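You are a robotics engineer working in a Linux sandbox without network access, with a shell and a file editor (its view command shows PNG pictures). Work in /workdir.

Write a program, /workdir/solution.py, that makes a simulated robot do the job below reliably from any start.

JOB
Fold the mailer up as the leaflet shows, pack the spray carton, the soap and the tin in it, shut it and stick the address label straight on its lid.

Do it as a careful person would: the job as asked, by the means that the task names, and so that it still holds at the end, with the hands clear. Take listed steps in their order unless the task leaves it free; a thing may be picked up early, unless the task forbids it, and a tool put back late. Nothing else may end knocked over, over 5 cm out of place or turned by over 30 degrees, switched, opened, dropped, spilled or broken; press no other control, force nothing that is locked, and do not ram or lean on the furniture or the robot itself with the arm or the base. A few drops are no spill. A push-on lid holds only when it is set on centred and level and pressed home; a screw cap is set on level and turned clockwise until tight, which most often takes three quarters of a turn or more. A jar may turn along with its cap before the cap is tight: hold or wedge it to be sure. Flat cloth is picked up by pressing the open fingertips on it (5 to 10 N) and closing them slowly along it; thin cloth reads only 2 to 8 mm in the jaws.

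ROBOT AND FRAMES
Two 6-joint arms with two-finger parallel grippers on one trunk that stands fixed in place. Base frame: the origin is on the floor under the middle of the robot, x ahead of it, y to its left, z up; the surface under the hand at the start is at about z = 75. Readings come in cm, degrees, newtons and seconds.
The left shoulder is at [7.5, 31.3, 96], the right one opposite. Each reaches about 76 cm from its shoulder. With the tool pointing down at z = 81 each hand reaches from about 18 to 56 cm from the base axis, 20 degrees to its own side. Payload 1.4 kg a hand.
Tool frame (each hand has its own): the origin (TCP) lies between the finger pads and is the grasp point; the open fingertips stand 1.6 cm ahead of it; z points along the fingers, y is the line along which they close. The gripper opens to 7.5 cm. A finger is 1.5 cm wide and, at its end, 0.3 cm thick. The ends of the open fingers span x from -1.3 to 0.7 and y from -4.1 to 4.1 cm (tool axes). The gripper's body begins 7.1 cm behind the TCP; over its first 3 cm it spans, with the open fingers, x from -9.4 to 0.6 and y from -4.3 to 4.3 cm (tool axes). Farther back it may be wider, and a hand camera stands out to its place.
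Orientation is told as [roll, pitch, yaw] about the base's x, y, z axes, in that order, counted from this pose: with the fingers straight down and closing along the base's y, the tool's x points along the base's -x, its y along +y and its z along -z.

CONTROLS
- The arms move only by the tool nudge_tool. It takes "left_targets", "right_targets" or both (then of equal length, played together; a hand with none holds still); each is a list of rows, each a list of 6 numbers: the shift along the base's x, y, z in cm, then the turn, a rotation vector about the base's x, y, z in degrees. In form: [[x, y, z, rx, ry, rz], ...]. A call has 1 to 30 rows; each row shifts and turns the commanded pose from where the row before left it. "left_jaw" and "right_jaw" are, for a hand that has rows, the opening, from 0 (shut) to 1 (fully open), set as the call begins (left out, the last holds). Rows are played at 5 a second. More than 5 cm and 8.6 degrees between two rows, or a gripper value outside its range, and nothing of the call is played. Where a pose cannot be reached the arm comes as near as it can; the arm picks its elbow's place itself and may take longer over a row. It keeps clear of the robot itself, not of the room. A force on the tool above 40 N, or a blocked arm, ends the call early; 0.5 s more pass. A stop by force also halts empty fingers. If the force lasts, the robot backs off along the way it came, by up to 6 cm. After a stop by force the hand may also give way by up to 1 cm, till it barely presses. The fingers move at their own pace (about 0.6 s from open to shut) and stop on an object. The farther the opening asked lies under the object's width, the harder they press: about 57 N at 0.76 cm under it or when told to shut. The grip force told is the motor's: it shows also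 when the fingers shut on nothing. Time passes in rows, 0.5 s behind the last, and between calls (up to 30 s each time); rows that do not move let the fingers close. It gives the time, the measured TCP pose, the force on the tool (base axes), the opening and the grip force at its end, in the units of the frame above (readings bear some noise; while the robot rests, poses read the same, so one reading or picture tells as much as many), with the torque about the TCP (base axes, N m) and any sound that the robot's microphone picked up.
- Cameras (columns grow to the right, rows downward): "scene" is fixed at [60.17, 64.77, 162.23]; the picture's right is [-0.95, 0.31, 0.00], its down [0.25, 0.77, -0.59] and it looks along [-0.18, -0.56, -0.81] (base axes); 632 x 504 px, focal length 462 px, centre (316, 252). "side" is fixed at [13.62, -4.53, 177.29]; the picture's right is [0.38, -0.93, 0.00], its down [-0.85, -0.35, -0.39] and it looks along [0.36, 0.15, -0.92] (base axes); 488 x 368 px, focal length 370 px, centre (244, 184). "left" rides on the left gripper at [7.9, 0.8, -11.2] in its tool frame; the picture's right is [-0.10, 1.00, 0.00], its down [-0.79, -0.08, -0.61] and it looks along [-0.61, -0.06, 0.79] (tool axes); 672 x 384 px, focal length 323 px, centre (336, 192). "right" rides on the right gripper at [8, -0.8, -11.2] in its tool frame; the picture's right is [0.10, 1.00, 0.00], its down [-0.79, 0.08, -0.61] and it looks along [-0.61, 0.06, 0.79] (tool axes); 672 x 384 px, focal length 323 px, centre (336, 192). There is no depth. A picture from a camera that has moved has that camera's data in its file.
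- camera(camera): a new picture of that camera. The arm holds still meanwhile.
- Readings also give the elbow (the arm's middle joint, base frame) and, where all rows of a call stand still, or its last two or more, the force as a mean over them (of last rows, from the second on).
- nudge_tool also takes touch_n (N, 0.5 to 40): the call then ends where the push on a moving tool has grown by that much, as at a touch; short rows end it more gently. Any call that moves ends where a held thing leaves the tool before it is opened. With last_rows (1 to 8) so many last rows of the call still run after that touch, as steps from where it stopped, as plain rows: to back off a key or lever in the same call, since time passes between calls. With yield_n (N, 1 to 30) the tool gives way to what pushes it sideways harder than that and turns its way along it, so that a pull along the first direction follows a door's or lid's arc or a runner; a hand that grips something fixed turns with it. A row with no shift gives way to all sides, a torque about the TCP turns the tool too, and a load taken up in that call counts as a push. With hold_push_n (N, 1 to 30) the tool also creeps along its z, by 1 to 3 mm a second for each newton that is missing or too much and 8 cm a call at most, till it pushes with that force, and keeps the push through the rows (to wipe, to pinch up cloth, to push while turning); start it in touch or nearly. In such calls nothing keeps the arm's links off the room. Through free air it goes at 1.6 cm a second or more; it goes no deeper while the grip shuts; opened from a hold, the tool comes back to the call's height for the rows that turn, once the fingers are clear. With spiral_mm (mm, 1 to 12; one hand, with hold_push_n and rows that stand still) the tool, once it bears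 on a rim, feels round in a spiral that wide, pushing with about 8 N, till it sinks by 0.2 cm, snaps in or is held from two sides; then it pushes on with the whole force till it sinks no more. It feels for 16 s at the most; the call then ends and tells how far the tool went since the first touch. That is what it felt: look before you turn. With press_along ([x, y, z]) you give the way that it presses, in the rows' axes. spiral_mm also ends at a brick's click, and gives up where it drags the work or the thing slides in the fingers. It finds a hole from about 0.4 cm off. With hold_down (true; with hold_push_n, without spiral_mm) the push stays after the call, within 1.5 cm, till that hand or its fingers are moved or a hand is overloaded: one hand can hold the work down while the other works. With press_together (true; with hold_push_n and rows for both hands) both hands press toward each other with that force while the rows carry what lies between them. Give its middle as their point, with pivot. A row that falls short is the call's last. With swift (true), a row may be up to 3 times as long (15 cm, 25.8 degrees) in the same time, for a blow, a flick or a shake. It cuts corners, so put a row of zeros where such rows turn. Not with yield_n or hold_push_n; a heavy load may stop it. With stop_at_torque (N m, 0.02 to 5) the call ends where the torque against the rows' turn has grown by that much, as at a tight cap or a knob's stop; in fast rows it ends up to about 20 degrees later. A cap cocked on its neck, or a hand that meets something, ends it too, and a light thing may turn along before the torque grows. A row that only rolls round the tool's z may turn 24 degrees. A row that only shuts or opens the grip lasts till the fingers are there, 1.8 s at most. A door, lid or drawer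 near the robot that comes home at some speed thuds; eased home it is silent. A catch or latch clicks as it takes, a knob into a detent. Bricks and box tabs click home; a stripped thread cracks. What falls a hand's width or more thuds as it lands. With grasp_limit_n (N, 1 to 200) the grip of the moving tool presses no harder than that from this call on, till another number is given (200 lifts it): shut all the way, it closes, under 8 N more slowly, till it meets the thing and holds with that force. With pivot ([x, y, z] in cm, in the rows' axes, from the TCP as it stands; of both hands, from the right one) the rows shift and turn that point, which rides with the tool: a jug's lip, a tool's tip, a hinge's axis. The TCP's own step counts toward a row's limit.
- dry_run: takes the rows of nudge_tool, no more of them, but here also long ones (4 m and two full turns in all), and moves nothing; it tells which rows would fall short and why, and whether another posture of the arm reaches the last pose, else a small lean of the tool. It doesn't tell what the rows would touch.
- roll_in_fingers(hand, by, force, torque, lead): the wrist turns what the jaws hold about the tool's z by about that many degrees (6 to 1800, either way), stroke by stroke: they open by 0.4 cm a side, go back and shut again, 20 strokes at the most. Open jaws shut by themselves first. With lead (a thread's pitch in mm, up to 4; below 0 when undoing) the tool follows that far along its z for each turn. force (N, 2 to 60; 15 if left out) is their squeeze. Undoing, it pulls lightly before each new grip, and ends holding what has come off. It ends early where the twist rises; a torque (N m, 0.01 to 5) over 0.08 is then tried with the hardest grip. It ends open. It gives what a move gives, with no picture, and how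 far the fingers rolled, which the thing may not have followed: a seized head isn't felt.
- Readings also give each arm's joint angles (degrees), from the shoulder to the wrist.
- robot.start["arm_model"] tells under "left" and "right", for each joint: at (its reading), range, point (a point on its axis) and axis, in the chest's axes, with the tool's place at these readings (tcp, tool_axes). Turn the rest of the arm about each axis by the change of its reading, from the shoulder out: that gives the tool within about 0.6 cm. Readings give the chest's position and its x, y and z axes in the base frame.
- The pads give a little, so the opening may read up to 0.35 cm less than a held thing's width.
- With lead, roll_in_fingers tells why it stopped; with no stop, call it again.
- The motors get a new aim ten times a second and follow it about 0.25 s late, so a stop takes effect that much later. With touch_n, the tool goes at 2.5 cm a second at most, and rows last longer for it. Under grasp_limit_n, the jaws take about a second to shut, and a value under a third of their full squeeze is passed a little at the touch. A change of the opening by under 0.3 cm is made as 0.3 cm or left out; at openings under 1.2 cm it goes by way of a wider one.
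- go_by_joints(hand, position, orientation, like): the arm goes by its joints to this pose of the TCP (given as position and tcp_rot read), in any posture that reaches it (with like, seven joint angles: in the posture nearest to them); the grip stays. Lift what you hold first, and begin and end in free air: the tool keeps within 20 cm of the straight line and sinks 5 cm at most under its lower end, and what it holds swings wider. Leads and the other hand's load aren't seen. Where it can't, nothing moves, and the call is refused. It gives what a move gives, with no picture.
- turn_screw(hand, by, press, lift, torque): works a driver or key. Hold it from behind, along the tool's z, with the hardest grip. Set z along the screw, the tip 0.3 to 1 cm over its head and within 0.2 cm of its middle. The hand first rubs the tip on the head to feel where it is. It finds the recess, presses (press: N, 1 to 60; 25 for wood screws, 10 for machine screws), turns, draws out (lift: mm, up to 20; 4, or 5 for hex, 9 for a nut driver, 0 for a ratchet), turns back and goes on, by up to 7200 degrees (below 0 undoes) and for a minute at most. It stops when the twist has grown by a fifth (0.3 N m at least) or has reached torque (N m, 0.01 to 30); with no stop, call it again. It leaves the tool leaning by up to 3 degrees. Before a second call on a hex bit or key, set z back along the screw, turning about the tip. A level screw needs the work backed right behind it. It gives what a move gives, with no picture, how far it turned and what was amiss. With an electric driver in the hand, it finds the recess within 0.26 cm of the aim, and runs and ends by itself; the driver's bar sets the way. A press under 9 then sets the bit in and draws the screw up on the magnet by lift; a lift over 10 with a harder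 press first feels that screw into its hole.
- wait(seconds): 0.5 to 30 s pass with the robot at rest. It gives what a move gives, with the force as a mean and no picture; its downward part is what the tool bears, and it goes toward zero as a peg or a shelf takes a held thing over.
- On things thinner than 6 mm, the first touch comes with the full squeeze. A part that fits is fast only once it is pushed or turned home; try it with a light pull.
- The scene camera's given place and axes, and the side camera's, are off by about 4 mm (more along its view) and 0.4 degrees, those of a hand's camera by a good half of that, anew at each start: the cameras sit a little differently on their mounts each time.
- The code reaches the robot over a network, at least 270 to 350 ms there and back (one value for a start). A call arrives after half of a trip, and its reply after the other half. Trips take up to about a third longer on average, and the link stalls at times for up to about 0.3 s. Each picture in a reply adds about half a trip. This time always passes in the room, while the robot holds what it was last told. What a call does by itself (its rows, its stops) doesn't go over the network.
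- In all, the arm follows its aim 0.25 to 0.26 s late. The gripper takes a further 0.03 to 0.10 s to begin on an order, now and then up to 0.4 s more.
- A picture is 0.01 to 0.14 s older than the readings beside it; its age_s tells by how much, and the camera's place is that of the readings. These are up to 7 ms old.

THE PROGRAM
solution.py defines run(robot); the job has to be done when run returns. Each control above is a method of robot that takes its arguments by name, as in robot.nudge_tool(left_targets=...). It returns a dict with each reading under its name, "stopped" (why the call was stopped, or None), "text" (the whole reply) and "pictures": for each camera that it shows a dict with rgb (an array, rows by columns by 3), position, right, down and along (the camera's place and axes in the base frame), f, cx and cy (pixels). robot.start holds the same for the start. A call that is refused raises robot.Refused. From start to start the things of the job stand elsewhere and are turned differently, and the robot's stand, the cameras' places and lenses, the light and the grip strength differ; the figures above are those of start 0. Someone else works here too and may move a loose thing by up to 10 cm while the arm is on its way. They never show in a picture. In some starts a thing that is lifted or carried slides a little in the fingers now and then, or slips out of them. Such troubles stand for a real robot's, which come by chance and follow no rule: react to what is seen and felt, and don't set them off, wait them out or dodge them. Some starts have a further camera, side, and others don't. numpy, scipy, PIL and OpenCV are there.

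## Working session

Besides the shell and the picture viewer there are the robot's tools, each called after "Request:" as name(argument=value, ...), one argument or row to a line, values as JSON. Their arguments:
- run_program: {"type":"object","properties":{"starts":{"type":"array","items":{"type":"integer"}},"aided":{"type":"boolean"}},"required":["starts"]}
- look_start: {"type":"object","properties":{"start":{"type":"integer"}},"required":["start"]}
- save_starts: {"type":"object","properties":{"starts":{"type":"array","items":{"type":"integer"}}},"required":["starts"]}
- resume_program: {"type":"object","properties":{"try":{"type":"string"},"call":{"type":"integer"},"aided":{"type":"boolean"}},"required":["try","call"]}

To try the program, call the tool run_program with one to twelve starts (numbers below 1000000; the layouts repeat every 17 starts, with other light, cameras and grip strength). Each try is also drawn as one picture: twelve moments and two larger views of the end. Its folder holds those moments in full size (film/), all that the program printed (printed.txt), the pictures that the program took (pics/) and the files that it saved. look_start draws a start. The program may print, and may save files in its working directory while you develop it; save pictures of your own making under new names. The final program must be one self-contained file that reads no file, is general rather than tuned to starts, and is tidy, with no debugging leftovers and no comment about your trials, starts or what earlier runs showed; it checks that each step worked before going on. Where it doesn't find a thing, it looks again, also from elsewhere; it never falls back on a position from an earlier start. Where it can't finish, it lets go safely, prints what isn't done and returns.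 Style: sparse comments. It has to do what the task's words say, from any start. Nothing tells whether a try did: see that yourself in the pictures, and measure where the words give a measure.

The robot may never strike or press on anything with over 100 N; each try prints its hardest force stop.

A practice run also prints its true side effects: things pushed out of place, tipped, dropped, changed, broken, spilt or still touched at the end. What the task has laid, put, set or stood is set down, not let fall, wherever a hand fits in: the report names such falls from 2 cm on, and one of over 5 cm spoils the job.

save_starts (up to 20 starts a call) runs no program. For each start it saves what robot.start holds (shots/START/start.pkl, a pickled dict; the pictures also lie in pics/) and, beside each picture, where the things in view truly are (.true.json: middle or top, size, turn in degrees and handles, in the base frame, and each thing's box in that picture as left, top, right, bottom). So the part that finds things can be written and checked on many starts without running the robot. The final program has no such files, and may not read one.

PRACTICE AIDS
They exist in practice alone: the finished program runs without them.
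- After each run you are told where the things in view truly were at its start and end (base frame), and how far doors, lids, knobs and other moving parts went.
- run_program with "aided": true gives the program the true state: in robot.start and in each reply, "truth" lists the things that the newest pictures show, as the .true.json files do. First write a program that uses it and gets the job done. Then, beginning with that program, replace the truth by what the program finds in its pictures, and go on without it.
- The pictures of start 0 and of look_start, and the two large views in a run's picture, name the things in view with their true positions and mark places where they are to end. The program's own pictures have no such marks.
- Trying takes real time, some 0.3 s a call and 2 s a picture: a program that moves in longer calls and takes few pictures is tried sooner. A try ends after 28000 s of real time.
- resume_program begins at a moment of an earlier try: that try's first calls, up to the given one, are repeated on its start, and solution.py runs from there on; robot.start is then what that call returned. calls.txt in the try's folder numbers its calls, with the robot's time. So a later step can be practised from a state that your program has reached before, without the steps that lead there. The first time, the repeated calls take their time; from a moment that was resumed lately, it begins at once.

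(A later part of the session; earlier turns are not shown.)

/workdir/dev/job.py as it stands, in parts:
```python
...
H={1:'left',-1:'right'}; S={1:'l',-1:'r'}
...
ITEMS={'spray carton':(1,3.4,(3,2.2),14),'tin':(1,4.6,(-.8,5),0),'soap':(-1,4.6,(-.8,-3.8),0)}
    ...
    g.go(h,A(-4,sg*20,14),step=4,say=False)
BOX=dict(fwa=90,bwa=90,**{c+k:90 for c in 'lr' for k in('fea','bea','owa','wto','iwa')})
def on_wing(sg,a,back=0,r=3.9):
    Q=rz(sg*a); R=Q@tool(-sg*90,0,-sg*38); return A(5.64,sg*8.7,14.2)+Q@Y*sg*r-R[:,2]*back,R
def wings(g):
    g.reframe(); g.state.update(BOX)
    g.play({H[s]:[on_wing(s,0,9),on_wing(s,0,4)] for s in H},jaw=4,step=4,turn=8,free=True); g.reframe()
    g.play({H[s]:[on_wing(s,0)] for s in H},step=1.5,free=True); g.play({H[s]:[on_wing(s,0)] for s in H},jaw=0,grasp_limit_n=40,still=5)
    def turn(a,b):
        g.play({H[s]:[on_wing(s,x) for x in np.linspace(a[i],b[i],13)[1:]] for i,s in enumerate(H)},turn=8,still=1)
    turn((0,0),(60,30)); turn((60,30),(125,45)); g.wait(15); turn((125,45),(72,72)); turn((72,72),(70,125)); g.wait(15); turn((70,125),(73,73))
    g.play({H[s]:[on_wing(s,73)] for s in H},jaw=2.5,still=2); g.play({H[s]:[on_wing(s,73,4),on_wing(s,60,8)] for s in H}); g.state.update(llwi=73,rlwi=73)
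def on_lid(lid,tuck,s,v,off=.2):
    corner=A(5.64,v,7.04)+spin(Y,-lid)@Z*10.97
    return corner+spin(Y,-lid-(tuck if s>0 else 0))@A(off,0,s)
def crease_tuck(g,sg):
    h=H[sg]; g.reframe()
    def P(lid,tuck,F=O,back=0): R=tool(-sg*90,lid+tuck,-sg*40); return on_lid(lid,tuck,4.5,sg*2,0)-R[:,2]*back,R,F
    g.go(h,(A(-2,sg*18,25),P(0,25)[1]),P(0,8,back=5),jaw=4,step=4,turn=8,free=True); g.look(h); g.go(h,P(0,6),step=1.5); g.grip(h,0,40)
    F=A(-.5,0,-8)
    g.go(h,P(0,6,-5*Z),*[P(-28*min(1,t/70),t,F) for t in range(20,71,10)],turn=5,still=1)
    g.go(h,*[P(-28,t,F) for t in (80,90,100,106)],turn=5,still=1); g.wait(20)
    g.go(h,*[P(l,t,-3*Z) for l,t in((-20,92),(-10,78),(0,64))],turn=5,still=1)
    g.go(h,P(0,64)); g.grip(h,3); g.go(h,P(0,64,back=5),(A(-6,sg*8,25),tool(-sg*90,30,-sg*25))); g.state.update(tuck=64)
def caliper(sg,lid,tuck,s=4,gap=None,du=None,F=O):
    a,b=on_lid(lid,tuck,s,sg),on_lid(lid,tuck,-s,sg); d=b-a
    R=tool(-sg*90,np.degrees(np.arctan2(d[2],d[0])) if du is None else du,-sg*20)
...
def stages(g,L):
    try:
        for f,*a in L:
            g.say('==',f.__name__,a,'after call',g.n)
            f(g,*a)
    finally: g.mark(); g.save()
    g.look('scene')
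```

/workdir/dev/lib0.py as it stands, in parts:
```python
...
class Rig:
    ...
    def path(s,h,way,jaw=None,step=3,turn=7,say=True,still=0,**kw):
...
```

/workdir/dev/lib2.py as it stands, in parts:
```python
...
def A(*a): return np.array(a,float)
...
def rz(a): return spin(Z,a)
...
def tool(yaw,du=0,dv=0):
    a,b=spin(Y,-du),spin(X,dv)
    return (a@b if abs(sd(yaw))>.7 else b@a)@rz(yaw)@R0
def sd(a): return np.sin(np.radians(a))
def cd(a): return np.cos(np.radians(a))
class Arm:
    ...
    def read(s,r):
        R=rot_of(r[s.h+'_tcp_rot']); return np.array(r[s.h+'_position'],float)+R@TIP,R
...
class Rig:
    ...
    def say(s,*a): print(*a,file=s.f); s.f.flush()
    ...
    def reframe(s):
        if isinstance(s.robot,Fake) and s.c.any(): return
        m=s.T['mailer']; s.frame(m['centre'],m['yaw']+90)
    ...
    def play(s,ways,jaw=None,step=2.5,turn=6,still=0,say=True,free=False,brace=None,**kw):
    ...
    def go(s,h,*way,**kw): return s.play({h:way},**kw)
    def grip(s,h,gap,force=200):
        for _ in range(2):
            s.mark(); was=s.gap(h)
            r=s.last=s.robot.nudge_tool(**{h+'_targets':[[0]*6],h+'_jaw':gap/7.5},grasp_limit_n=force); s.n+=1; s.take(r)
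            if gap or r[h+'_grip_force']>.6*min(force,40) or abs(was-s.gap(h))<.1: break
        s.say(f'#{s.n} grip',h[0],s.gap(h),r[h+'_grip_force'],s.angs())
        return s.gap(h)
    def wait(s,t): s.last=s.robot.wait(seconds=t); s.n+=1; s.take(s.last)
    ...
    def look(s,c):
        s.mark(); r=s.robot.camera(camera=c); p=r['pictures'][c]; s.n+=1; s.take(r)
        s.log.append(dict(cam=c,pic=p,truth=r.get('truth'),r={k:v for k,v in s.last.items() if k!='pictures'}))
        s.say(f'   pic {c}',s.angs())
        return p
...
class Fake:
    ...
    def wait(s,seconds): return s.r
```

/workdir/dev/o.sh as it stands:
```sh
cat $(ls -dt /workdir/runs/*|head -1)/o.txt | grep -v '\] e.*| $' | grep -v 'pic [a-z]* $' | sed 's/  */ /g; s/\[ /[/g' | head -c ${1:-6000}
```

```bash
cd /workdir; cat dev/model.py dev/dry.py dev/mont.py dev/calib.py dev/errmodel.py dev/rect.py; ls runs | tail -5; cat runs/071_start3/o.txt | tail -50
```

```text
import numpy as np, cv2
from lib2 import A,X,Y,Z,O,spin
def both(h): return h+[(u,-v) for u,v in h[::-1]]
def outline():
    P={'base':(None,None,None,both([(-5.64,9.83),(5.64,9.83)])),
       'fwa':('base',(-5.64,0),Y,both([(-11.45,0),(-11.7,.7),(-12.5,1.1),(-12.5,9.48),(-5.64,9.48)])),
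       'bwa':('base',(5.64,0),-Y,both([(5.64,9.48),(12.53,9.48)])),
       'li':('bwa',(12.53,0),-Y,both([(12.53,8.7),(23.5,8.7)])),
       'tuck':('li',(23.5,0),-Y,both([(23.5,8.3),(28,8.2),(29.2,7.6),(29.65,6.4)]))}
    ear=[(5.9,9.48),(5.9,14.3),(6.3,14.55),(10.8,14.55),(12.2,12.1),(12.3,9.48)]
    for c,s in(('l',1),('r',-1)):
        for name,parent,v,pts in(('fea','fwa',9.48,[(-u,w) for u,w in ear]),('bea','bwa',9.48,ear),
            ('lwi','li',8.7,[(12.8,8.7),(13,10.2),(14,11.9),(15.5,13.4),(17.3,14.6),(20.6,14.6),(22.7,8.7)]),
            ('owa','base',9.83,[(-5.75,9.83),(-5.75,16.73),(5.75,16.73),(5.75,9.83)]),
            ('wto',c+'owa',16.73,[(-5.4,16.73),(-5.4,17.41),(5.4,17.41),(5.4,16.73)]),
            ('iwa',c+'wto',17.41,[(-5.4,17.41),(-5.1,24),(5.1,24),(5.4,17.41)])):
            P[c+name]=(parent,(0,s*v),s*X,[(u,s*w) for u,w in pts])
    return P
CUT=outline()
def fold(ang):
    T={}
    for k,(parent,at,axis,_) in CUT.items():
        if parent is None: T[k]=(np.eye(3),.15*Z); continue
        R,t=T[parent]; Q=spin(axis,ang.get(k,0)); p=A(*at,0); T[k]=(R@Q,t+R@(p-Q@p))
    return T
def hand(gap):
    parts={}
    def block(x0,x1,y0,y1,d): return [(x,y,-d) for x in np.linspace(x0,x1,int(abs(x1-x0)/.5)+2) for y in np.linspace(y0,y1,int(abs(y1-y0)/.5)+2)]
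    for s in(1,-1):
        for name,ds in(('tip',(0,.5,1,1.5)),('finger',np.arange(2,8.8,.4))):
            parts[name+'+-'[s<0]]=[p for d in ds for p in block(-np.interp(d,[0,1,2,3,4,5,6,7,7.7],[.4,1.1,1.9,2.6,3.3,4.2,5.4,7.2,9.4]),.6,s*(gap/2+.05*d),s*(gap/2+.17+.32*min(d,7.7)),d)]
    parts['slide']=[p for d in np.arange(8.7,11.5,.5) for p in block(-9.4,.6,-4.3,4.3,d)]
    parts['motor']=[(-4.4+r*np.cos(a),r*np.sin(a),-d) for d in np.arange(11.5,24,.5) for r in[2.8 if d<17 else 3.6] for a in np.arange(0,6.28,.15)]
    parts['cam']=[(x,0,-13.9) for x in np.arange(-1.5,8,.4)]+[p for d in np.arange(12.3,15.6,.5) for p in block(7.1,10.3,-2.2,2.2,d)]
    return {k:np.array(v)-A(.1,0,0) for k,v in parts.items()}
def hits(ang,tip,R,gap,margin=.1):
    out=set(); T=fold(ang)
    for part,P in hand(gap).items():
        P=tip+P@R.T
        if part[:3]!='tip' and P[:,2].min()<margin: out.add(part+':table')
        for k,(Q,t) in T.items():
            L=(P-t)@Q; L=L[np.abs(L[:,2])<.15+margin]; poly=np.array(CUT[k][3],'f4')
            lo,hi=poly.min(0)-margin,poly.max(0)+margin; L=L[((L[:,:2]>lo)&(L[:,:2]<hi)).all(1)]
            if any(cv2.pointPolygonTest(poly,(float(x),float(y)),True)>-margin for x,y,_ in L): out.add(part+':'+k)
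    return out
import sys,os,importlib.util; sys.path.insert(0,'/workdir/dev')
from lib2 import *
os.makedirs('/tmp/dry',exist_ok=True); os.chdir('/tmp/dry')
sp=importlib.util.spec_from_file_location('sol','/workdir/solution.py'); m=importlib.util.module_from_spec(sp); sp.loader.exec_module(m)
for n in sys.argv[1:]:
    try: m.run(Fake(int(n))); print(n,'dry ok')
    except Unreachable as e:
        import traceback; print(n,'UNREACHABLE',e,[f.lineno for f in traceback.extract_tb(e.__traceback__) if 'lib' not in f.filename][1:])
import sys,glob,os,numpy as np,cv2
# usage: mont.py run cols scale [ids...] ; pictures of a run in one sheet
run=sorted(glob.glob(f'/workdir/runs/{sys.argv[1]}*'))[-1] if sys.argv[1]!='last' else sorted(glob.glob('/workdir/runs/*'),key=os.path.getmtime)[-1]
cols=int(sys.argv[2]); sc=float(sys.argv[3])
fs=sorted(f for f in glob.glob(run+'/pics/*.png') if not os.path.basename(f).startswith('000'))
sel=sys.argv[4:]
for a in list(sel):
    if a in('scene','side','left','right'): fs=[f for f in fs if a in os.path.basename(f)]; sel.remove(a)
    elif ':' in a: i,j=a.split(':'); fs=fs[int(i or 0):int(j) if j else None]; sel.remove(a)
if sel: fs=[f for f in fs if str(int(os.path.basename(f).split('_')[0])) in sel]
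W,H=int(672*sc),int((504 if any('scene' in f for f in fs) else 384)*sc)
ims=[]
for f in fs:
    im=cv2.imread(f); n=os.path.basename(f)[:-4]
    im=(255*(im/255.)**0.8).astype(np.uint8)
    im=cv2.resize(im,None,fx=sc,fy=sc,interpolation=cv2.INTER_AREA if sc<1 else cv2.INTER_CUBIC)
    c=np.zeros((H,W,3),np.uint8); im=im[:H,:W]; c[:im.shape[0],:im.shape[1]]=im
    cv2.putText(c,n,(4,16),0,.55,(0,0,255),2); ims.append(c)
while len(ims)%cols: ims.append(ims[0]*0)
cv2.imwrite('/tmp/m.png',np.vstack([np.hstack(ims[i:i+cols]) for i in range(0,len(ims),cols)]))
print(run,len(fs))
import sys; sys.path.insert(0,'/workdir/dev')
from rect import *; from kin import *
from scipy.optimize import least_squares
from scipy import ndimage as ndi
HALF=[(-11.45,0),(-11.7,.7),(-12.5,1.1),(-12.5,9.48),(-12.35,9.48),(-12.2,12.1),(-10.8,14.55),(-6.3,14.55),(-5.9,14.3),None,(-5.7,14.8),(-5.7,16.73),(-5.4,16.73),(-5.1,24.),(5.1,24.),(5.4,16.73),(5.7,16.73),(5.7,14.8),None,
(5.9,14.3),(6.3,14.55),(10.8,14.55),(12.2,12.1),(12.3,10.2),None,(13.,10.2),(14.,11.9),(15.5,13.4),(17.3,14.6),(20.6,14.6),(22.7,8.75),(23.5,8.7),(23.5,8.3),(28,8.2),(29.2,7.6),(29.65,6.4),(29.65,0)]
def samples(H=HALF,ds=.4):
    P=[];N=[];I=[]
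    for i,(a,b) in enumerate(zip(H[:-1],H[1:])):
        if a is None or b is None: continue
        a=np.array(a);b=np.array(b);L=np.linalg.norm(b-a)
        if L<1: continue
        n=int(L/ds); t=(b-a)/L
        for k in range(n):
            p=a+(b-a)*(k+.5)/n
            for sg in(1,-1): P.append([p[0],sg*p[1]]);N.append([-t[1],sg*t[0]]);I.append((i,(k+.5)/n))
    return np.array(P),np.array(N),np.array(I)
def tealness(rgb):
    f=rgb.astype(np.float32); return ((f[...,1]+f[...,2])/2-f[...,0])
def moved(pic,x):
    Q=Rot.from_rotvec(x[3:]).as_matrix(); p=dict(pic)
    p['position']=np.array(pic['position'])+x[:3]
    for k in('right','down','along'): p[k]=Q@np.array(pic[k])
    return p
def world(P,c,ang,z):
    a=np.radians(ang); return np.c_[c[0]+P[:,0]*np.cos(a)-P[:,1]*np.sin(a),c[1]+P[:,0]*np.sin(a)+P[:,1]*np.cos(a),np.full(len(P),z)]
def fitcam(pic,c,ang,H=HALF,x=None):
    P,N,I=samples(H); X=world(P,c,ang,75.3); Xn=world(P+.05*N,c,ang,75.3)
    T=cv2.GaussianBlur(tealness(pic['rgb']),(0,0),.8); h,w=T.shape
    lev=np.median(T[T>35]) if (T>35).any() else 60
    ranges=(35,25,15,8,4,3,3) if x is None else (4,3,3)
    x=np.zeros(6) if x is None else x
    for rng in ranges:
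        cam=moved(pic,x); a=proj(cam,X); b=proj(cam,Xn)
        t=proj(cam,world(P+.05*N[:,::-1]*[1,-1],c,ang,75.3))-a; n=t[:,::-1]*[1,-1]; n/=np.linalg.norm(n,axis=1)[:,None]; n*=np.sign(((b-a)*n).sum(1))[:,None]
        ok=(a[:,0]>3)&(a[:,0]<w-3)&(a[:,1]>3)&(a[:,1]<h-3)&((X-cam['position'])@cam['along']>2)
        s=np.arange(-rng-2,rng+2.01,.5)
        q=a[:,None]+s[None,:,None]*n[:,None]-.5
        v=ndi.map_coordinates(T,[q[...,1],q[...,0]],order=1,mode='nearest')
        gr=v[:,:-4]-v[:,4:]; k=(gr*(1-.4*np.abs(s[2:-2])/rng)).argmax(1); ii=np.arange(len(k))
        ok&=gr[ii,k]>.35*lev
        kk=np.clip(k,1,gr.shape[1]-2); y0,y1,y2=gr[ii,kk-1],gr[ii,kk],gr[ii,kk+1]
        off=s[2:-2][kk]+.25*np.clip((y0-y2)/np.minimum(y0-2*y1+y2,-1e-3),-2,2)
        tgt=a+off[:,None]*n
        f=lambda x:np.r_[((proj(moved(pic,x),X[ok])-tgt[ok])*n[ok]).sum(1),x[:3]*.3,x[3:]*5]
        x=least_squares(f,x,loss='cauchy',f_scale=max(.5,rng/5)).x
    r=f(x)[:-6]; scale=((b-a)*n).sum(1)/.05
    return x,np.median(np.abs(r)),(np.abs(r)<1.5).sum(),I[ok],-r/scale[ok]
if __name__=='__main__':
    out=[]
    for s in(8,16):
        L=pickle.load(open(f'/workdir/runs/004_start{s}/log.pkl','rb')); m=truth(s)['mailer']
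        c=m['centre'];ang=m['yaw']+90
        S=np.zeros((49*25,54*25,3));W=np.zeros((49*25,54*25,1))
        for e in L:
            if 'cam' not in e: continue
            x,med,n,I,r=fitcam(e['pic'],c,ang)
            print(e['cam'],np.round(x[:3],2),np.round(np.degrees(x[3:]),1),round(med,2),n)
            out.append(dict(s=s,e={k:v for k,v in e.items() if k!='pic'},x=x,med=med,n=n,I=I,r=r))
        pickle.dump(out,open('/tmp/cal.pkl','wb'))
    I=np.vstack([o['I'] for o in out]); r=np.concatenate([o['r'] for o in out])
    for i in np.unique(I[:,0]):
        k=I[:,0]==i; print(HALF[int(i)],HALF[int(i)+1],[round(float(np.median(r[k&(I[:,1]>=a)&(I[:,1]<a+.34)])),2) for a in(0,.33,.66)])
import sys; sys.path.insert(0,'/workdir/dev')
from calib import *
out=pickle.load(open('/tmp/cal.pkl','rb'))
np.set_printoptions(precision=2,suppress=True,linewidth=160)
for s in(8,16):
  st=pickle.load(open(f'/workdir/shots/{s}/start.pkl','rb'))
  L=[e for e in pickle.load(open(f'/workdir/runs/004_start{s}/log.pkl','rb')) if 'cam' in e]
  O=[o for o in out if o['s']==s]
  c=np.array(truth(s)['mailer']['centre'])
  D={'left':[],'right':[]}
  for e,o in zip(L,O):
    h=e['cam']
    if h not in D or o['n']<100: continue
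    arm=Arm(st,h); q=np.array(e['r'][h+'_joint angles'])[IDX]
    p,R,P,A=arm.fk(q,True)
    qc,_=arm.ik(*e['cmd'][h],q)
    cp=np.array(e['pic']['position'])
    J=np.vstack([np.cross(A,cp-P).T,A.T])
    ms=[(P[1]+P[2])/2,(P[2]+P[3])/2,P[4],P[5]+R[:,2]*3]; m=[1.3,1.,.45,.8]; first=[1,2,4,5]
    tau=np.array([sum(np.cross(x-P[j],[0,0,-9.81*w])@A[j] for x,w,f in zip(ms,m,first) if f>=j)/100 for j in range(6)])
    D[h].append(dict(J=J,R=R,x=o['x'],tau=tau,dq=qc-q,cp=cp,tip=p+1.6*R[:,2],q=q))
  if s==8:
    for d in D['right'][:8]: print('cmd-read',d['dq'],'tau',d['tau'])
  for name in('off','off+sag','off+sag+lash','off+sag+lash+scale'):
    def pred(z,d,k):
      z0=z[3+30*k:3+30*(k+1)]
      dq=z0[:6].copy()
      if 'sag' in name: dq+=z0[12:18]*d['tau']
      if 'lash' in name: dq+=z0[18:24]*np.tanh(d['dq']/.2)
      if 'scale' in name: dq+=z0[24:30]*(d['q']-[0,30,80,60,90,0])/100
      x=d['J']@np.radians(dq)
      x[:3]+=d['R']@z0[6:9]; x[3:]+=d['R']@np.radians(z0[9:12])
      w=np.radians([0,0,z[2]]); x[:3]+=np.r_[z[:2],0]+np.cross(w,d['cp']-c); x[3:]+=w
      return x
    def res(z,show=False):
      r=[]
      for k,h in enumerate(D):
        for d in D[h]:
          e=d['x']-pred(z,d,k); r.append(np.r_[e[:3]+np.cross(e[3:],d['tip']-d['cp']),np.degrees(e[3:])*.3])
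      r=np.array(r)
      if show: return r
      return np.r_[r.ravel(),z[:3]*[2,2,.3],z[3:]*np.tile([.05]*6+[.5]*3+[.4]*3+[.05]*18,2)]
    z=least_squares(res,np.zeros(63),loss='soft_l1',f_scale=.1).x
    r=res(z,True); print(s,name,'tip rms',r[:,:3].std(0),'deg',r[:,3:].std(0)/.3,'mailer',z[:3])
    if name=='off+sag+lash':
      for k in range(2): print('   ',*z[3+30*k:3+30*(k+1)].reshape(5,6)[:4])
  for h in D: print(h,'raw tip err',np.mean([d['x'][:3]+np.cross(d['x'][3:],d['tip']-d['cp']) for d in D[h]],0),np.std([d['x'][:3]+np.cross(d['x'][3:],d['tip']-d['cp']) for d in D[h]],0))
import pickle,json,numpy as np,cv2,glob
from PIL import Image
def truth(s):
    seen={}
    for f in sorted(glob.glob(f'/workdir/shots/{s}/pics/*.true.json')):
        for t in json.load(open(f))['things']: seen[t['name']]=t
    return seen
def proj(pic,P):
    d=P-np.array(pic['position']); z=d@np.array(pic['along'])
    return np.stack([pic['cx']+pic['f']*(d@np.array(pic['right']))/z,pic['cy']+pic['f']*(d@np.array(pic['down']))/z],-1)
def rect(pic,c,ang,z,ur,vr,ppc):
    us=np.arange(ur[1],ur[0],-1/ppc); vs=np.arange(vr[1],vr[0],-1/ppc)
    U,V=np.meshgrid(us,vs,indexing='ij')
    a=np.radians(ang)
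    P=np.stack([c[0]+U*np.cos(a)-V*np.sin(a),c[1]+U*np.sin(a)+V*np.cos(a),0*U+z],-1)
    px=proj(pic,P).astype(np.float32)-0.5
    return cv2.remap(pic['rgb'],px[...,0],px[...,1],cv2.INTER_CUBIC)
def loadpic(path):
    p=json.load(open(path+'.json')); p['rgb']=np.array(Image.open(path+'.png').convert('RGB')); return p
def grid(im,ur,vr,ppc,step=2):
    im=im.copy()
    for u in range(int(np.ceil(ur[0]/step))*step,int(ur[1]),step):
        y=int((ur[1]-u)*ppc); cv2.putText(im,str(u),(0,y),0,.45,(255,0,0),1)
        for v in range(int(np.ceil(vr[0]/step))*step,int(vr[1]),step):
            x=int((vr[1]-v)*ppc); cv2.circle(im,(x,y),1,(255,0,0),-1); cv2.putText(im,str(v),(x,12),0,.45,(255,0,0),1)
    return im
if __name__=='__main__':
    for s,cam in((16,'scene'),(7,'scene')):
        d=pickle.load(open(f'/workdir/shots/{s}/start.pkl','rb')); T=truth(s)
        m=T['mailer']
        im=rect(d['pictures'][cam],m['centre'],m['yaw']+90,75.25,(-16,33),(-27,27),25)
        Image.fromarray(grid(im,(-16,33),(-27,27),25)).save(f'/tmp/r{s}.png')
    import collections
    acc=collections.defaultdict(list)
    for s in range(17):
        T=truth(s); m=T['mailer']
        ax=[t['axis'] for n,t in T.items() if n in('mailer front wall',)]
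        a=np.radians(m['yaw']+90); R=np.array([[np.cos(a),np.sin(a)],[-np.sin(a),np.cos(a)]])
        for n,t in T.items():
            if n.startswith('mailer ') and 'pivot' in t:
                f=lambda p:R@(np.array(p[:2])-m['centre'][:2])
                acc[n].append(np.r_[f(t['centre']),f(t['pivot']),f(t['handles'][0]) if 'handles' in t else [0,0],R@np.array(t['axis'][:2])])
    for n,v in sorted(acc.items()): print(n,len(v),np.round(np.mean(v,0),2))
067_start3
068_start3
069_start3
070_start3
071_start3
== watch [] after call 216
#217 r [ -4. -24.  16.] e [-0.2 -0.2 -0.1] F [-4  1 -2] g 2.52 | @=(36.3, 4.6, 75.1, 5, 0) bwa=89 fwa=89 lbea=90 lfea=90 li=-1 liwa=93 llwi=67 lowa=90 lwto=87 rbea=90 rfea=90 riwa=90 rlwi=77 rowa=90 rwto=89 tfl=-1
== crease_tuck [1] after call 217
#218 l [ 4.5  5.2 26.3] e [-0.2  0.3 -0.6] F [-5  1 -4] g 4.03 | 
   pic left 
#220 l [ 5.2  2.  22.5] e [ 0.2 -0.1  0.2] F [-1  1  2] g 4.03 | bwa=90
#221 grip l 0.23 34.8 @=(36.4, 4.5, 75.1, 6, 0) li=1 rlwi=76 tfl=4
#222 l [ 7.8  2.  20.1] e [-0.1 -0.1 -0.1] F [3 1 8] g 0.23 | @=(36.6, 4.6, 76.7, 6, 16) fwa=90 li=2 tfl=57
#223 l [ 6.4  2.  17.7] e [-0.3 -0.3 -0.6] F [ 0 -1  7] g 0.23 | @=(36.4, 4.7, 76.7, 5, 16) tfl=93
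#225 l [ 1.6  2.  20. ] e [-0.1 -0.1 -0.7] F [2 0 0] g 0.23 | @=(36.2, 4.6, 75.2, 6, 0) li=3 tfl=61
#226 l [ 1.6  2.  20. ] e [-0.   0.1 -0.5] F [ 1 -1  0] g 0.23 | @=(36.3, 4.8, 75.2, 7, 1) li=2 tfl=60
#227 grip l 3.02 0.1 @=(36.3, 4.8, 75.1, 7, 0) li=1 tfl=55
#228 l [-6.  8. 25.] e [-0.   0.1 -0.2] F [-2  2 -3] g 3.02 | 
== shut [1] after call 228
#229 l [ 5.7  1.  21.6] e [ 0.2 -0.   1. ] F [ 1 -1  2] g 7.51 | 
   pic left 
#231 l [ 5.5  1.  20.3] e [-0.4  0.1 -0.1] F [ 3 -2  2] g 7.51 | li=3 tfl=68
#232 l [ 3.2  1.  18.6] e [-0.2  0.1 -0.3] F [ 4 -3  2] g 7.48 | bwa=91 li=10 tfl=80
#233 l [ 1.6  1.  16.5] e [-0.  -0.1  0. ] F [ 3 -1  2] g 7.48 | li=15 tfl=93
#234 l [ 0.5  1.  14.5] e [ 0.2  0.1 -0.3] F [ 4 -2  1] g 7.51 | @=(35.8, 4.8, 75.1, 9, 0) li=7 tfl=56
#235 l [-0.2  1.  12.6] e [ 0.5  0.  -0.2] F [2 1 3] g 7.51 | @=(35.3, 4.8, 75.1, 9, 0) li=8 tfl=58
#236 l [-1.1  1.  11.8] e [ 1.  -0.1  0.5] F [ 4 -3  2] g 5.1 | @=(33.6, 4.4, 75.2, 9, 0) li=9 tfl=63
   pic right 
#238 l [-1.7  1.  10.8] e [ 1.2 -0.1  1. ] F [ 4 -2  3] g 5.1 | li=16 tfl=65
#239 l [-2.1  1.   9.9] e [ 1.9 -0.1  1.9] F [ 4 -1  6] g 5.1 | @=(33.7, 4.4, 75.3, 9, 1) li=17 liwa=91 llwi=66 lwto=89 tfl=72
#240 l [-2.4  1.   9.1] e [ 2.4 -0.4  2.5] F [ 3  0 10] g 5.1 | @=(33.0, 4.2, 75.2, 9, 0) li=18 liwa=89 lwto=91 rwto=91 tfl=79
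   pic right 
   pic scene @=(33.0, 4.2, 75.1, 9, 0) rlwi=75
```

```bash
cd /workdir; python3 - <<'E'
import re
s=open('dev/job.py').read()
a=s.index("ITEMS={"); b=s.index("BOX=dict")
s=s[:a]+'''ITEMS={'spray carton':(1,3.4,(3,3),10,17),'tin':(1,4.6,(-1.7,2.6),20,0),'soap':(-1,4.6,(-.3,-5.5),26,13)}
def pack(g,name):
    sg,w,(u,v),L,tilt=ITEMS[name]; h=H[sg]; t=g.T[name]; g.reframe(); g.state.update(BOX)
    c=A(*t['centre'][:2],75.45); head=np.degrees(np.arctan2(c[1]-30*sg,c[0]-6))
    yaw=head+(0 if name=='tin' else (t['yaw']-head+90)%180-90); R=g.B.T@rz(yaw)@tool(0,L); p=g.B.T@(c-g.c)
    g.go(h,(p+13*Z,R),p+4*Z,jaw=7.5,step=4,turn=8,free=True,say=False); g.look(h)
    g.go(h,p,step=1.2); g.grip(h,0,20)
    R=tool(-90,tilt,-L) if name=='spray carton' else tool(0,L,-tilt); q=A(u,v,.75+w/2*sd(tilt))
    g.go(h,p+3*Z,(A(-2,sg*21,5),R),A(-2,sg*20,11.5),A(u-1,v,11.5),step=4,turn=8,free=True); g.look(h); g.reframe()
    g.go(h,q+A(-.3,0,7),q+2*Z,step=2,free=True); g.go(h,q-.2*Z,step=.5,still=1); g.grip(h,w+.7)
    g.go(h,q+3*Z,q+A(-.5,0,9),A(-3,v+sg*3,13),step=2); g.look(h); g.say(name,g.B.T@(A(*g.T[name]['centre'])-g.c),g.T[name]['yaw'],g.T[name]['tilt'])
    g.go(h,A(-4,sg*20,14),step=4,say=False)
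'''+s[b:]
a=s.index("def wings(g):"); b=s.index("def on_lid(")
s=s[:a]+'''def wings(g):
    g.reframe(); g.state.update(BOX)
    def both(f,**kw): g.play({H[s]:f(s) for s in H},**kw)
    both(lambda s:[on_wing(s,0,9),on_wing(s,0,4)],jaw=4,step=4,turn=8,free=True); g.reframe()
    both(lambda s:[on_wing(s,0)],step=1.5,free=True); both(lambda s:[on_wing(s,0)],jaw=0,grasp_limit_n=40,still=5)
    both(lambda s:[on_wing(s,a) for a in np.linspace(0,88,13)[1:]],turn=8,still=1); g.wait(8)
    both(lambda s:[on_wing(s,a) for a in np.linspace(88,48,7)[1:]],turn=8,still=1)
    g.state.update(llwi=48,rlwi=48)
    both(lambda s:[on_wing(s,48)],jaw=2.5,still=2,grasp_limit_n=200); both(lambda s:[on_wing(s,48,5),on_wing(s,30,8)])
def fold_wings(g,top=150,r=4.2):
    g.reframe()
    def both(f,**kw): g.play({H[s]:f(s) for s in H},**kw)
    def P(s,a,G,F=0,r=r,z=13.8):
        return A(5.64,s*8.7,z)+rz(s*a)@A(.2,s*r,0)+X*G/2,tool(-s*90,0,-s*55),A(0,-s*F,0)
    both(lambda s:[P(s,15,4.9,r=8.5),P(s,28,4.9)],jaw=4.9,step=3,turn=8,free=True)
    both(lambda s:[P(s,a,4.9,F) for a,F in((50,0),(70,1.5),(90,3),(105,3.3))],step=.7,still=1)
    for a in(125,140,top):
        G=r*sd(a)-.2*cd(a)+.25; both(lambda s:[P(s,a,G,3)],jaw=G,step=.5,still=1)
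    g.look('left'); g.wait(15)
    both(lambda s:[P(s,125,4.2,1.5)],jaw=4.2,step=.6); both(lambda s:[P(s,a,4.9) for a in(110,90,70)]+[P(s,45,4.9,r=7)],jaw=4.9,step=1)
    g.state.update(llwi=88,rlwi=88)
'''+s[b:]
open('dev/job.py','w').write(s)
E
cat > solution.py <<'E'
import sys; sys.path.insert(0,'/workdir/dev')
from job import *
def run(robot):
    g=Rig(robot,70,167)
    stages(g,[(pack,'spray carton'),(pack,'tin'),(pack,'soap'),(wings,),(fold_wings,)])
E
python3 dev/dry.py 3; python3 - <<'E'
import pickle
m=pickle.load(open('/workdir/shots/0/start.pkl','rb'))['arm_model']['left']; print(m['range'],m['at']); print(m['point']); print(m['axis']); print(m['tcp'])
E
```

```text
  L 192 l 5 tip+:base[5-5] tip-:base[5-5]
  L 200 l 1 tip+:llwi[1-1] tip-:llwi[1-1]
  L 200 r 1 tip+:rlwi[1-1] tip-:rlwi[1-1]
  L 200 l 12 tip+:llwi[1-1]
  L 200 r 12 tip-:rlwi[1-1]
  L 209 l 11 finger-:llwi[4-8] tip-:llwi[3-5]
  L 209 r 11 finger+:rlwi[4-8] tip+:rlwi[3-5]
  L 209 l 3 tip+:li[1-2]
  L 209 r 3 tip-:li[1-2]
  L 209 l 2 finger+:li[1-1] finger+:tuck[1-1] tip+:li[1-2]
  L 209 r 2 finger-:li[1-1] finger-:tuck[1-1] tip-:li[1-2]
  L 209 l 2 finger+:li[1-1] tip+:li[1-1]
  L 209 r 2 finger-:li[1-1] tip-:li[1-1]
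  L 209 l 10 finger-:llwi[5-7] tip-:llwi[7-8]
  L 209 r 10 finger+:rlwi[5-7] tip+:rlwi[7-8]
3 dry ok
[[-148.0, 173.0], [-88.0, 118.0], [0.0, 0.0], [2.0, 175.0], [-88.0, 88.0], [2.0, 178.0], [-118.0, 118.0]] [-39.91, 4.09, 0.0, 104.1, 71.37, 90.71, -39.6]
[[6.0, 30.0, -4.09], [7.54, 31.28, 0.0], [7.54, 31.28, 0.0], [8.98, 32.49, 26.33], [28.27, 48.62, 24.39], [31.34, 51.2, 17.02], [28.3, 48.71, 13.46]]
[[0.0, 0.0, -1.0], [-0.6416, 0.7671, 0.0], [0.0, 0.0, 0.0], [-0.6416, 0.7671, 0.0], [-0.6416, 0.7671, 0.0], [0.767, 0.6415, 0.0077], [0.002, -0.0144, 0.9999]]
[23.88, 48.88, 0.37]
```

Request:
resume_program(
  try="070_start3",
  call=167,
  aided=true,
)

```text
start 3: the program ran to its end; ended at 522 s after 55 calls; force stops 0; side effects: none; picture: runs/072_start3/film.png
truly, at the start (base frame, cm): mailer middle [40.2, 9.3, 75.1], turned -89.0 degrees; spray carton middle [42.0, 47.9, 75.9], turned -149.0 degrees; mailer inside top [40.6, 9.3, 75.3], turned -89.0 degrees; soap middle [31.4, -19.2, 75.8], turned 57.0 degrees; tin middle [29.3, 31.5, 75.8], turned 24.0 degrees; address label middle [54.8, -23.6, 82.5], turned -67.0 degrees; mailer left front ear middle [30.9, 21.1, 75.1], turned to -0.0 degrees (shut 90.0, open 0.0); mailer right front ear middle [31.5, -2.9, 75.1], turned to -0.0 degrees (shut 90.0, open 0.0); mailer left outer wall middle [39.9, 22.6, 75.1], turned to -0.0 degrees (shut 90.0, open 0.0); mailer left wall top middle [39.8, 26.3, 75.1], turned to 0.0 degrees (shut 90.0, open 0.0); mailer left inner wall middle [39.7, 30.1, 75.1], turned to 0.0 degrees (shut 90.0, open 0.0); mailer front wall middle [31.1, 9.1, 75.1], turned to 0.0 degrees (shut 90.0, open 0.0); mailer right wall top middle [40.6, -7.8, 75.1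], turned to 0.0 degrees (shut 90.0, open 0.0); mailer right outer wall middle [40.5, -4.0, 75.1], turned to -0.0 degrees (shut 90.0, open 0.0); mailer right inner wall middle [40.6, -11.5, 75.1], turned to 0.0 degrees (shut 90.0, open 0.0); mailer left back ear middle [48.9, 21.5, 75.1], turned to 0.0 degrees (shut 90.0, open 0.0)
truly, at the end (base frame, cm): mailer middle [31.8, 2.8, 75.1], turned -77.0 degrees; spray carton middle [33.7, 6.4, 76.2], turned 106.0 degrees; mailer inside top [32.2, 2.9, 75.3], turned -77.0 degrees; soap middle [33.0, -3.2, 76.1], turned 11.0 degrees; tin middle [29.3, 31.5, 75.8], turned 24.0 degrees; address label middle [54.8, -23.6, 82.5], turned -67.0 degrees; mailer right lid wing middle [37.3, -6.4, 87.5], turned to 53.4 degrees (shut 90.0, open 0.0); mailer left lid wing middle [33.0, 13.8, 87.5], turned to 47.3 degrees (shut 90.0, open 0.0); mailer right wall top middle [33.9, -6.5, 82.1], turned to 89.4 degrees (shut 90.0, open 0.0); mailer left wall top middle [29.7, 12.1, 82.1], turned to 87.0 degrees (shut 90.0, open 0.0); mailer right outer wall middle [34.0, -6.8, 78.6], turned to 89.6 degrees (shut 90.0, open 0.0); mailer right inner wall middle [33.8, -6.1, 78.7], turned to 90.0 degrees (shut 90.0, open 0.0); mailer lid middle [37.1, 4.0, 87.5], turned to 1.6 degrees (shut 90.0, open 0.0); mailer left outer wall middle [29.7, 12.4, 78.6], turned to 89.6 degrees (shut 90.0, open 0.0); mailer left inner wall middle [29.8, 11.7, 78.7], turned to 92.4 degrees (shut 90.0, open 0.0); mailer tuck flap middle [36.8, 3.9, 96.1], turned to 1.0 degrees (shut 90.0, open 0.0)
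truly, parts that move: mailer left front ear turns from 90 (shut) to 0 (open) degrees: -0 at the start, -0 to 89.5 on the way, 89.5 at the end; mailer right front ear turns from 90 (shut) to 0 (open) degrees: -0 at the start, -0 to 89.5 on the way, 89.5 at the end; mailer left outer wall turns from 90 (shut) to 0 (open) degrees: -0 at the start, -0 to 89.6 on the way, 89.6 at the end; mailer left wall top turns from 90 (shut) to 0 (open) degrees: 0 at the start, 0 to 88.4 on the way, 87 at the end; mailer left inner wall turns from 90 (shut) to 0 (open) degrees: 0 at the start, 0 to 92.4 on the way, 92.4 at the end; mailer front wall turns from 90 (shut) to 0 (open) degrees: 0 at the start, 0 to 89.2 on the way, 89.2 at the end; mailer right wall top turns from 90 (shut) to 0 (open) degrees: 0 at the start, 0 to 90.7 on the way, 89.4 at the end; mailer right outer wall turns from 90 (shut) to 0 (open) degrees: -0 at the start, -0 to 89.8 on the way, 89.6 at the end
```

```bash
cd /workdir; sh dev/o.sh 7000
```

```text
== pack ['spray carton'] after call 167
 pic left @=(37.1, 5.4, 75.1, 0, 0) bwa=89 fwa=89 lbea=90 lfea=90 liwa=92 lowa=90 lwto=87 rbea=90 rfea=90 riwa=90 rlwi=1 rowa=90 rwto=90
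#171 grip l 3.39 16.3 
#176 grip l 4.09 0.1 
spray carton [2.6 3.1 1.2] 94.0 0
== pack ['tin'] after call 179
 !! 182 ["left hand out of reach, approached as far as the arm can: row 3 (row 3: the arm would meet the robot's body; short by 0.8 cm and 0.0 degrees)"]
#184 grip l 0.0 0.1 
#189 grip l 5.34 0.0 
tin [-7.8 26.1 0.8] 24.0 0
== pack ['soap'] after call 192
#196 grip r 4.58 15.9 
#199 r [-0.3 -5.5 3.3] e [-0.1 0. -0.3] F [0 1 2] g 4.58 | @=(37.1, 5.4, 75.2, 0, 0)
#200 r [-0.3 -5.5 1.1] e [0. 0. 0.5] F [0 1 3] g 4.58 | @=(37.2, 5.3, 75.1, 1, 0) li=-1
#201 grip r 5.25 0.1 @=(37.2, 5.0, 75.1, 2, 0)
#202 r [-3. -8.5 13. ] e [0.1 -0. 0.3] F [3 4 0] g 5.28 | @=(37.2, 4.9, 75.1, 2, 0)
soap [0.2 -6.5 1.1] 0.0 0
== wings [] after call 204
#207 l [5.6 12.6 14.2] e [0. -0.1 -0.1] F [1 1 4] g 0.23 | @=(37.3, 4.8, 75.2, 3, 0) li=0 llwi=1 rlwi=2 rwto=89
#208 l [1.7 8.8 14.2] e [-0.5 0.2 -0.1] F [-4 4 1] g 0.23 | @=(37.0, 4.0, 75.2, 8, 0) li=-1 llwi=82 rlwi=93
#210 l [2.7 11.3 14.2] e [-0.6 -0.1 -0.3] F [-4 0 -1] g 0.23 | @=(36.7, 4.1, 75.2, 7, 0) llwi=45 rlwi=52
#211 l [2.7 11.3 14.2] e [-0.6 -0.1 -0.3] F [-3 0 0] g 2.52 | @=(36.8, 4.1, 75.1, 7, 0) llwi=44
== fold_wings [] after call 212
#214 l [4. 7.8 13.8] e [-0.4 -0.1 -0.2] F [-1 5 2] g 4.93 | @=(32.4, 2.4, 75.2, 7, 0) bwa=91 li=3 llwi=48 rlwi=54
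#215 l [4. 6.5 13.8] e [-0.5 0.2 -0.2] F [0 9 1] g 3.83 | @=(32.1, 3.0, 75.2, 11, 0) li=2 llwi=47
#216 l [4.3 5.6 13.8] e [-0.5 1.2 -0.2] F [-4 14 1] g 3.13 | @=(32.1, 2.9, 75.2, 11, 0) bwa=90 li=0 tfl=2
#217 l [4.6 5.2 13.8] e [-0.2 1.6 -0.3] F [-5 15 4] g 2.52 | @=(32.1, 2.7, 75.5, 12, 3) li=-1 rlwi=53 tfl=4
#220 l [4.2 6.5 13.8] e [-0.3 0. 0.3] F [3 -1 1] g 4.23 | @=(32.0, 2.7, 75.1, 13, 0) li=2 tfl=1
#221 l [3.3 13.8 13.8] e [-0.2 0.1 -0. ] F [2 -1 -1] g 4.93 | @=(31.8, 2.8, 75.1, 13, 0)
```

```bash
cd /workdir; python3 - <<'E'
s=open('dev/job.py').read()
s=s.replace('''    both(lambda s:[P(s,15,4.9,r=8.5),P(s,28,4.9)],jaw=4.9,step=3,turn=8,free=True)
    both(lambda s:[P(s,a,4.9,F) for a,F in((50,0),(70,1.5),(90,3),(105,3.3))],step=.7,still=1)
''','''    def side(s,d,F=0): p,R,F=P(s,90,4.7,F); return p+s*d*Y,R,F
    both(lambda s:[side(s,9),side(s,3.5)],jaw=4.7,step=3,turn=8,free=True)
    both(lambda s:[side(s,1.5),side(s,0,1.5)],step=.5,still=1)
    both(lambda s:[P(s,108,4.7,3)],step=.5,still=1)
''').replace("[P(s,a,4.9) for a in(110,90,70)]+[P(s,45,4.9,r=7)],jaw=4.9,step=1)","[P(s,108,4.7),side(s,0),side(s,5)],jaw=4.7,step=1)")
s=s.replace("G=r*sd(a)-.2*cd(a)+.25;","G=r*sd(a)-.2*cd(a)+.2;")
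open('dev/job.py','w').write(s)
E
cat > solution.py <<'E'
import sys; sys.path.insert(0,'/workdir/dev')
from job import *
def run(robot):
    g=Rig(robot,70,216)
    stages(g,[(fold_wings,)])
E
python3 dev/dry.py 3
```

```text
  L 209 l 7 finger-:llwi[7-7] tip-:llwi[4-7]
  L 209 r 7 finger+:rlwi[7-7] tip+:rlwi[4-7]
  L 209 l 3 finger-:llwi[1-3] tip-:llwi[1-1]
  L 209 r 3 finger+:rlwi[1-3] tip+:rlwi[1-1]
  L 209 l 3 finger-:llwi[1-3] tip+:li[1-3]
  L 209 r 3 finger+:rlwi[1-3] tip-:li[1-3]
  L 209 l 2 finger+:li[1-1] finger+:tuck[1-1] finger-:llwi[1-2] tip+:li[1-2]
  L 209 r 2 finger+:rlwi[1-2] finger-:li[1-1] finger-:tuck[1-1] tip-:li[1-2]
  L 209 l 2 finger+:li[1-1] finger+:tuck[1-1] finger-:llwi[1-2] tip+:li[1-2]
  L 209 r 2 finger+:rlwi[1-2] finger-:li[1-1] finger-:tuck[1-1] tip-:li[1-2]
  L 209 l 3 finger-:llwi[2-3]
  L 209 r 3 finger+:rlwi[2-3]
  L 209 l 9 finger-:llwi[1-4] tip-:llwi[3-5]
  L 209 r 9 finger+:rlwi[1-4] tip+:rlwi[3-5]
3 dry ok
```

Request:
resume_program(
  try="070_start3",
  call=216,
  aided=true,
)

```text
start 3: the program ran to its end; ended at 558 s after 11 calls; force stops 0; side effects: order box lid is still touched; order box right dust is still touched; picture: runs/073_start3/film.png
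truly, at the start (base frame, cm): mailer middle [40.2, 9.3, 75.1], turned -89.0 degrees; spray carton middle [42.0, 47.9, 75.9], turned -149.0 degrees; mailer inside top [40.6, 9.3, 75.3], turned -89.0 degrees; soap middle [31.4, -19.2, 75.8], turned 57.0 degrees; tin middle [29.3, 31.5, 75.8], turned 24.0 degrees; address label middle [54.8, -23.6, 82.5], turned -67.0 degrees; mailer left front ear middle [30.9, 21.1, 75.1], turned to -0.0 degrees (shut 90.0, open 0.0); mailer right front ear middle [31.5, -2.9, 75.1], turned to -0.0 degrees (shut 90.0, open 0.0); mailer left outer wall middle [39.9, 22.6, 75.1], turned to -0.0 degrees (shut 90.0, open 0.0); mailer left wall top middle [39.8, 26.3, 75.1], turned to 0.0 degrees (shut 90.0, open 0.0); mailer left inner wall middle [39.7, 30.1, 75.1], turned to 0.0 degrees (shut 90.0, open 0.0); mailer front wall middle [31.1, 9.1, 75.1], turned to 0.0 degrees (shut 90.0, open 0.0); mailer right wall top middle [40.6, -7.8, 75.1], turned to 0.0 degrees (shut 90.0, open 0.0); mailer right outer wall middle [40.5, -4.0, 75.1], turned to -0.0 degrees (shut 90.0, open 0.0); mailer right inner wall middle [40.6, -11.5, 75.1], turned to 0.0 degrees (shut 90.0, open 0.0); mailer left back ear middle [48.9, 21.5, 75.1], turned to 0.0 degrees (shut 90.0, open 0.0)
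truly, at the end (base frame, cm): mailer middle [37.4, -4.0, 75.1], turned -87.0 degrees; spray carton middle [40.2, -1.7, 77.1], turned 100.0 degrees; mailer inside top [37.8, -4.0, 75.3], turned -87.0 degrees; soap middle [37.1, -8.3, 76.1], turned 91.0 degrees; tin middle [36.4, 1.0, 76.1], turned -70.0 degrees; address label middle [54.8, -23.6, 82.5], turned -67.0 degrees; mailer right lid wing middle [41.5, -10.8, 87.6], turned to 131.4 degrees (shut 90.0, open 0.0); mailer lid middle [43.1, -3.7, 87.5], turned to -0.5 degrees (shut 90.0, open 0.0); mailer right wall top middle [37.9, -13.5, 82.1], turned to 89.2 degrees (shut 90.0, open 0.0); mailer tuck flap middle [43.1, -3.7, 96.1], turned to 1.4 degrees (shut 90.0, open 0.0); mailer right inner wall middle [37.9, -13.1, 78.7], turned to 90.2 degrees (shut 90.0, open 0.0); mailer back wall middle [43.0, -3.7, 78.6], turned to 89.9 degrees (shut 90.0, open 0.0); mailer right front ear middle [34.7, -13.7, 78.5], turned to 89.5 degrees (shut 90.0, open 0.0); mailer left lid wing middle [40.2, 5.6, 87.6], turned to 71.8 degrees (shut 90.0, open 0.0); mailer front wall middle [31.7, -4.3, 78.6], turned to 89.6 degrees (shut 90.0, open 0.0); mailer left wall top middle [36.9, 5.5, 82.1], turned to 86.6 degrees (shut 90.0, open 0.0)
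truly, parts that move: mailer left front ear turns from 90 (shut) to 0 (open) degrees: -0 at the start, -0 to -0 on the way, -0 at the end; mailer right front ear turns from 90 (shut) to 0 (open) degrees: -0 at the start, -0 to 89.5 on the way, 89.5 at the end; mailer left outer wall turns from 90 (shut) to 0 (open) degrees: -0 at the start, -0 to 89.6 on the way, 89.6 at the end; mailer left wall top turns from 90 (shut) to 0 (open) degrees: 0 at the start, 0 to 86.8 on the way, 86.6 at the end; mailer left inner wall turns from 90 (shut) to 0 (open) degrees: 0 at the start, 0 to 92.8 on the way, 92.8 at the end; mailer front wall turns from 90 (shut) to 0 (open) degrees: 0 at the start, 0 to 89.6 on the way, 89.6 at the end; mailer right wall top turns from 90 (shut) to 0 (open) degrees: 0 at the start, 0 to 89.3 on the way, 89.2 at the end; mailer right outer wall turns from 90 (shut) to 0 (open) degrees: -0 at the start, -0 to 89.6 on the way, 89.6 at the end
```

```bash
cd /workdir; sh dev/o.sh 7000
```

```text
== fold_wings [] after call 216
#217 l [3.8 12.4 13.8] e [0.5 -0. 0.2] F [5 2 0] g 4.73 | @=(36.3, 4.6, 75.1, 5, 0) bwa=89 fwa=89 lbea=90 lfea=90 li=-1 liwa=93 llwi=67 lowa=90 lwto=87 rbea=90 rfea=90 riwa=90 rlwi=77 rowa=90 rwto=89 tfl=-1
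#218 l [3.8 8.9 13.8] e [-0. -0.1 0.3] F [3 2 0] g 4.73 | llwi=93 rlwi=91
#219 l [3.9 7.6 13.8] e [-0.1 -0.4 0. ] F [-3 2 0] g 4.73 | @=(36.5, 3.1, 75.1, 4, 0) li=0 rlwi=125
#220 l [4. 6.5 13.8] e [0.1 0.1 -0.1] F [-1 4 1] g 3.74 | @=(36.4, 2.5, 75.2, 3, 0) llwi=96 rlwi=142 tfl=0
#221 l [4.3 5.6 13.8] e [0.3 0.9 -0.1] F [-5 8 3] g 3.04 | @=(36.4, 2.4, 75.2, 5, 0) li=-2 rlwi=150 tfl=-1
#222 l [4.6 5.2 13.8] e [0.4 1.4 -0.1] F [-4 10 3] g 2.44 | @=(36.5, 2.1, 75.3, 6, 1) bwa=90 li=-3 llwi=97 rlwi=157
#225 l [4.2 6.5 13.8] e [-0.2 -0.2 0.2] F [2 -1 0] g 4.23 | @=(36.6, 2.7, 75.1, 6, 0) bwa=89 li=1 llwi=105 rlwi=139 tfl=1
#226 l [3.8 13.9 13.8] e [-0.5 0.1 -0.5] F [-4 -2 -1] g 4.73 | @=(37.4, -4.0, 75.1, 3, 0) bwa=90 fwa=90 li=0 llwi=72 rlwi=131
```

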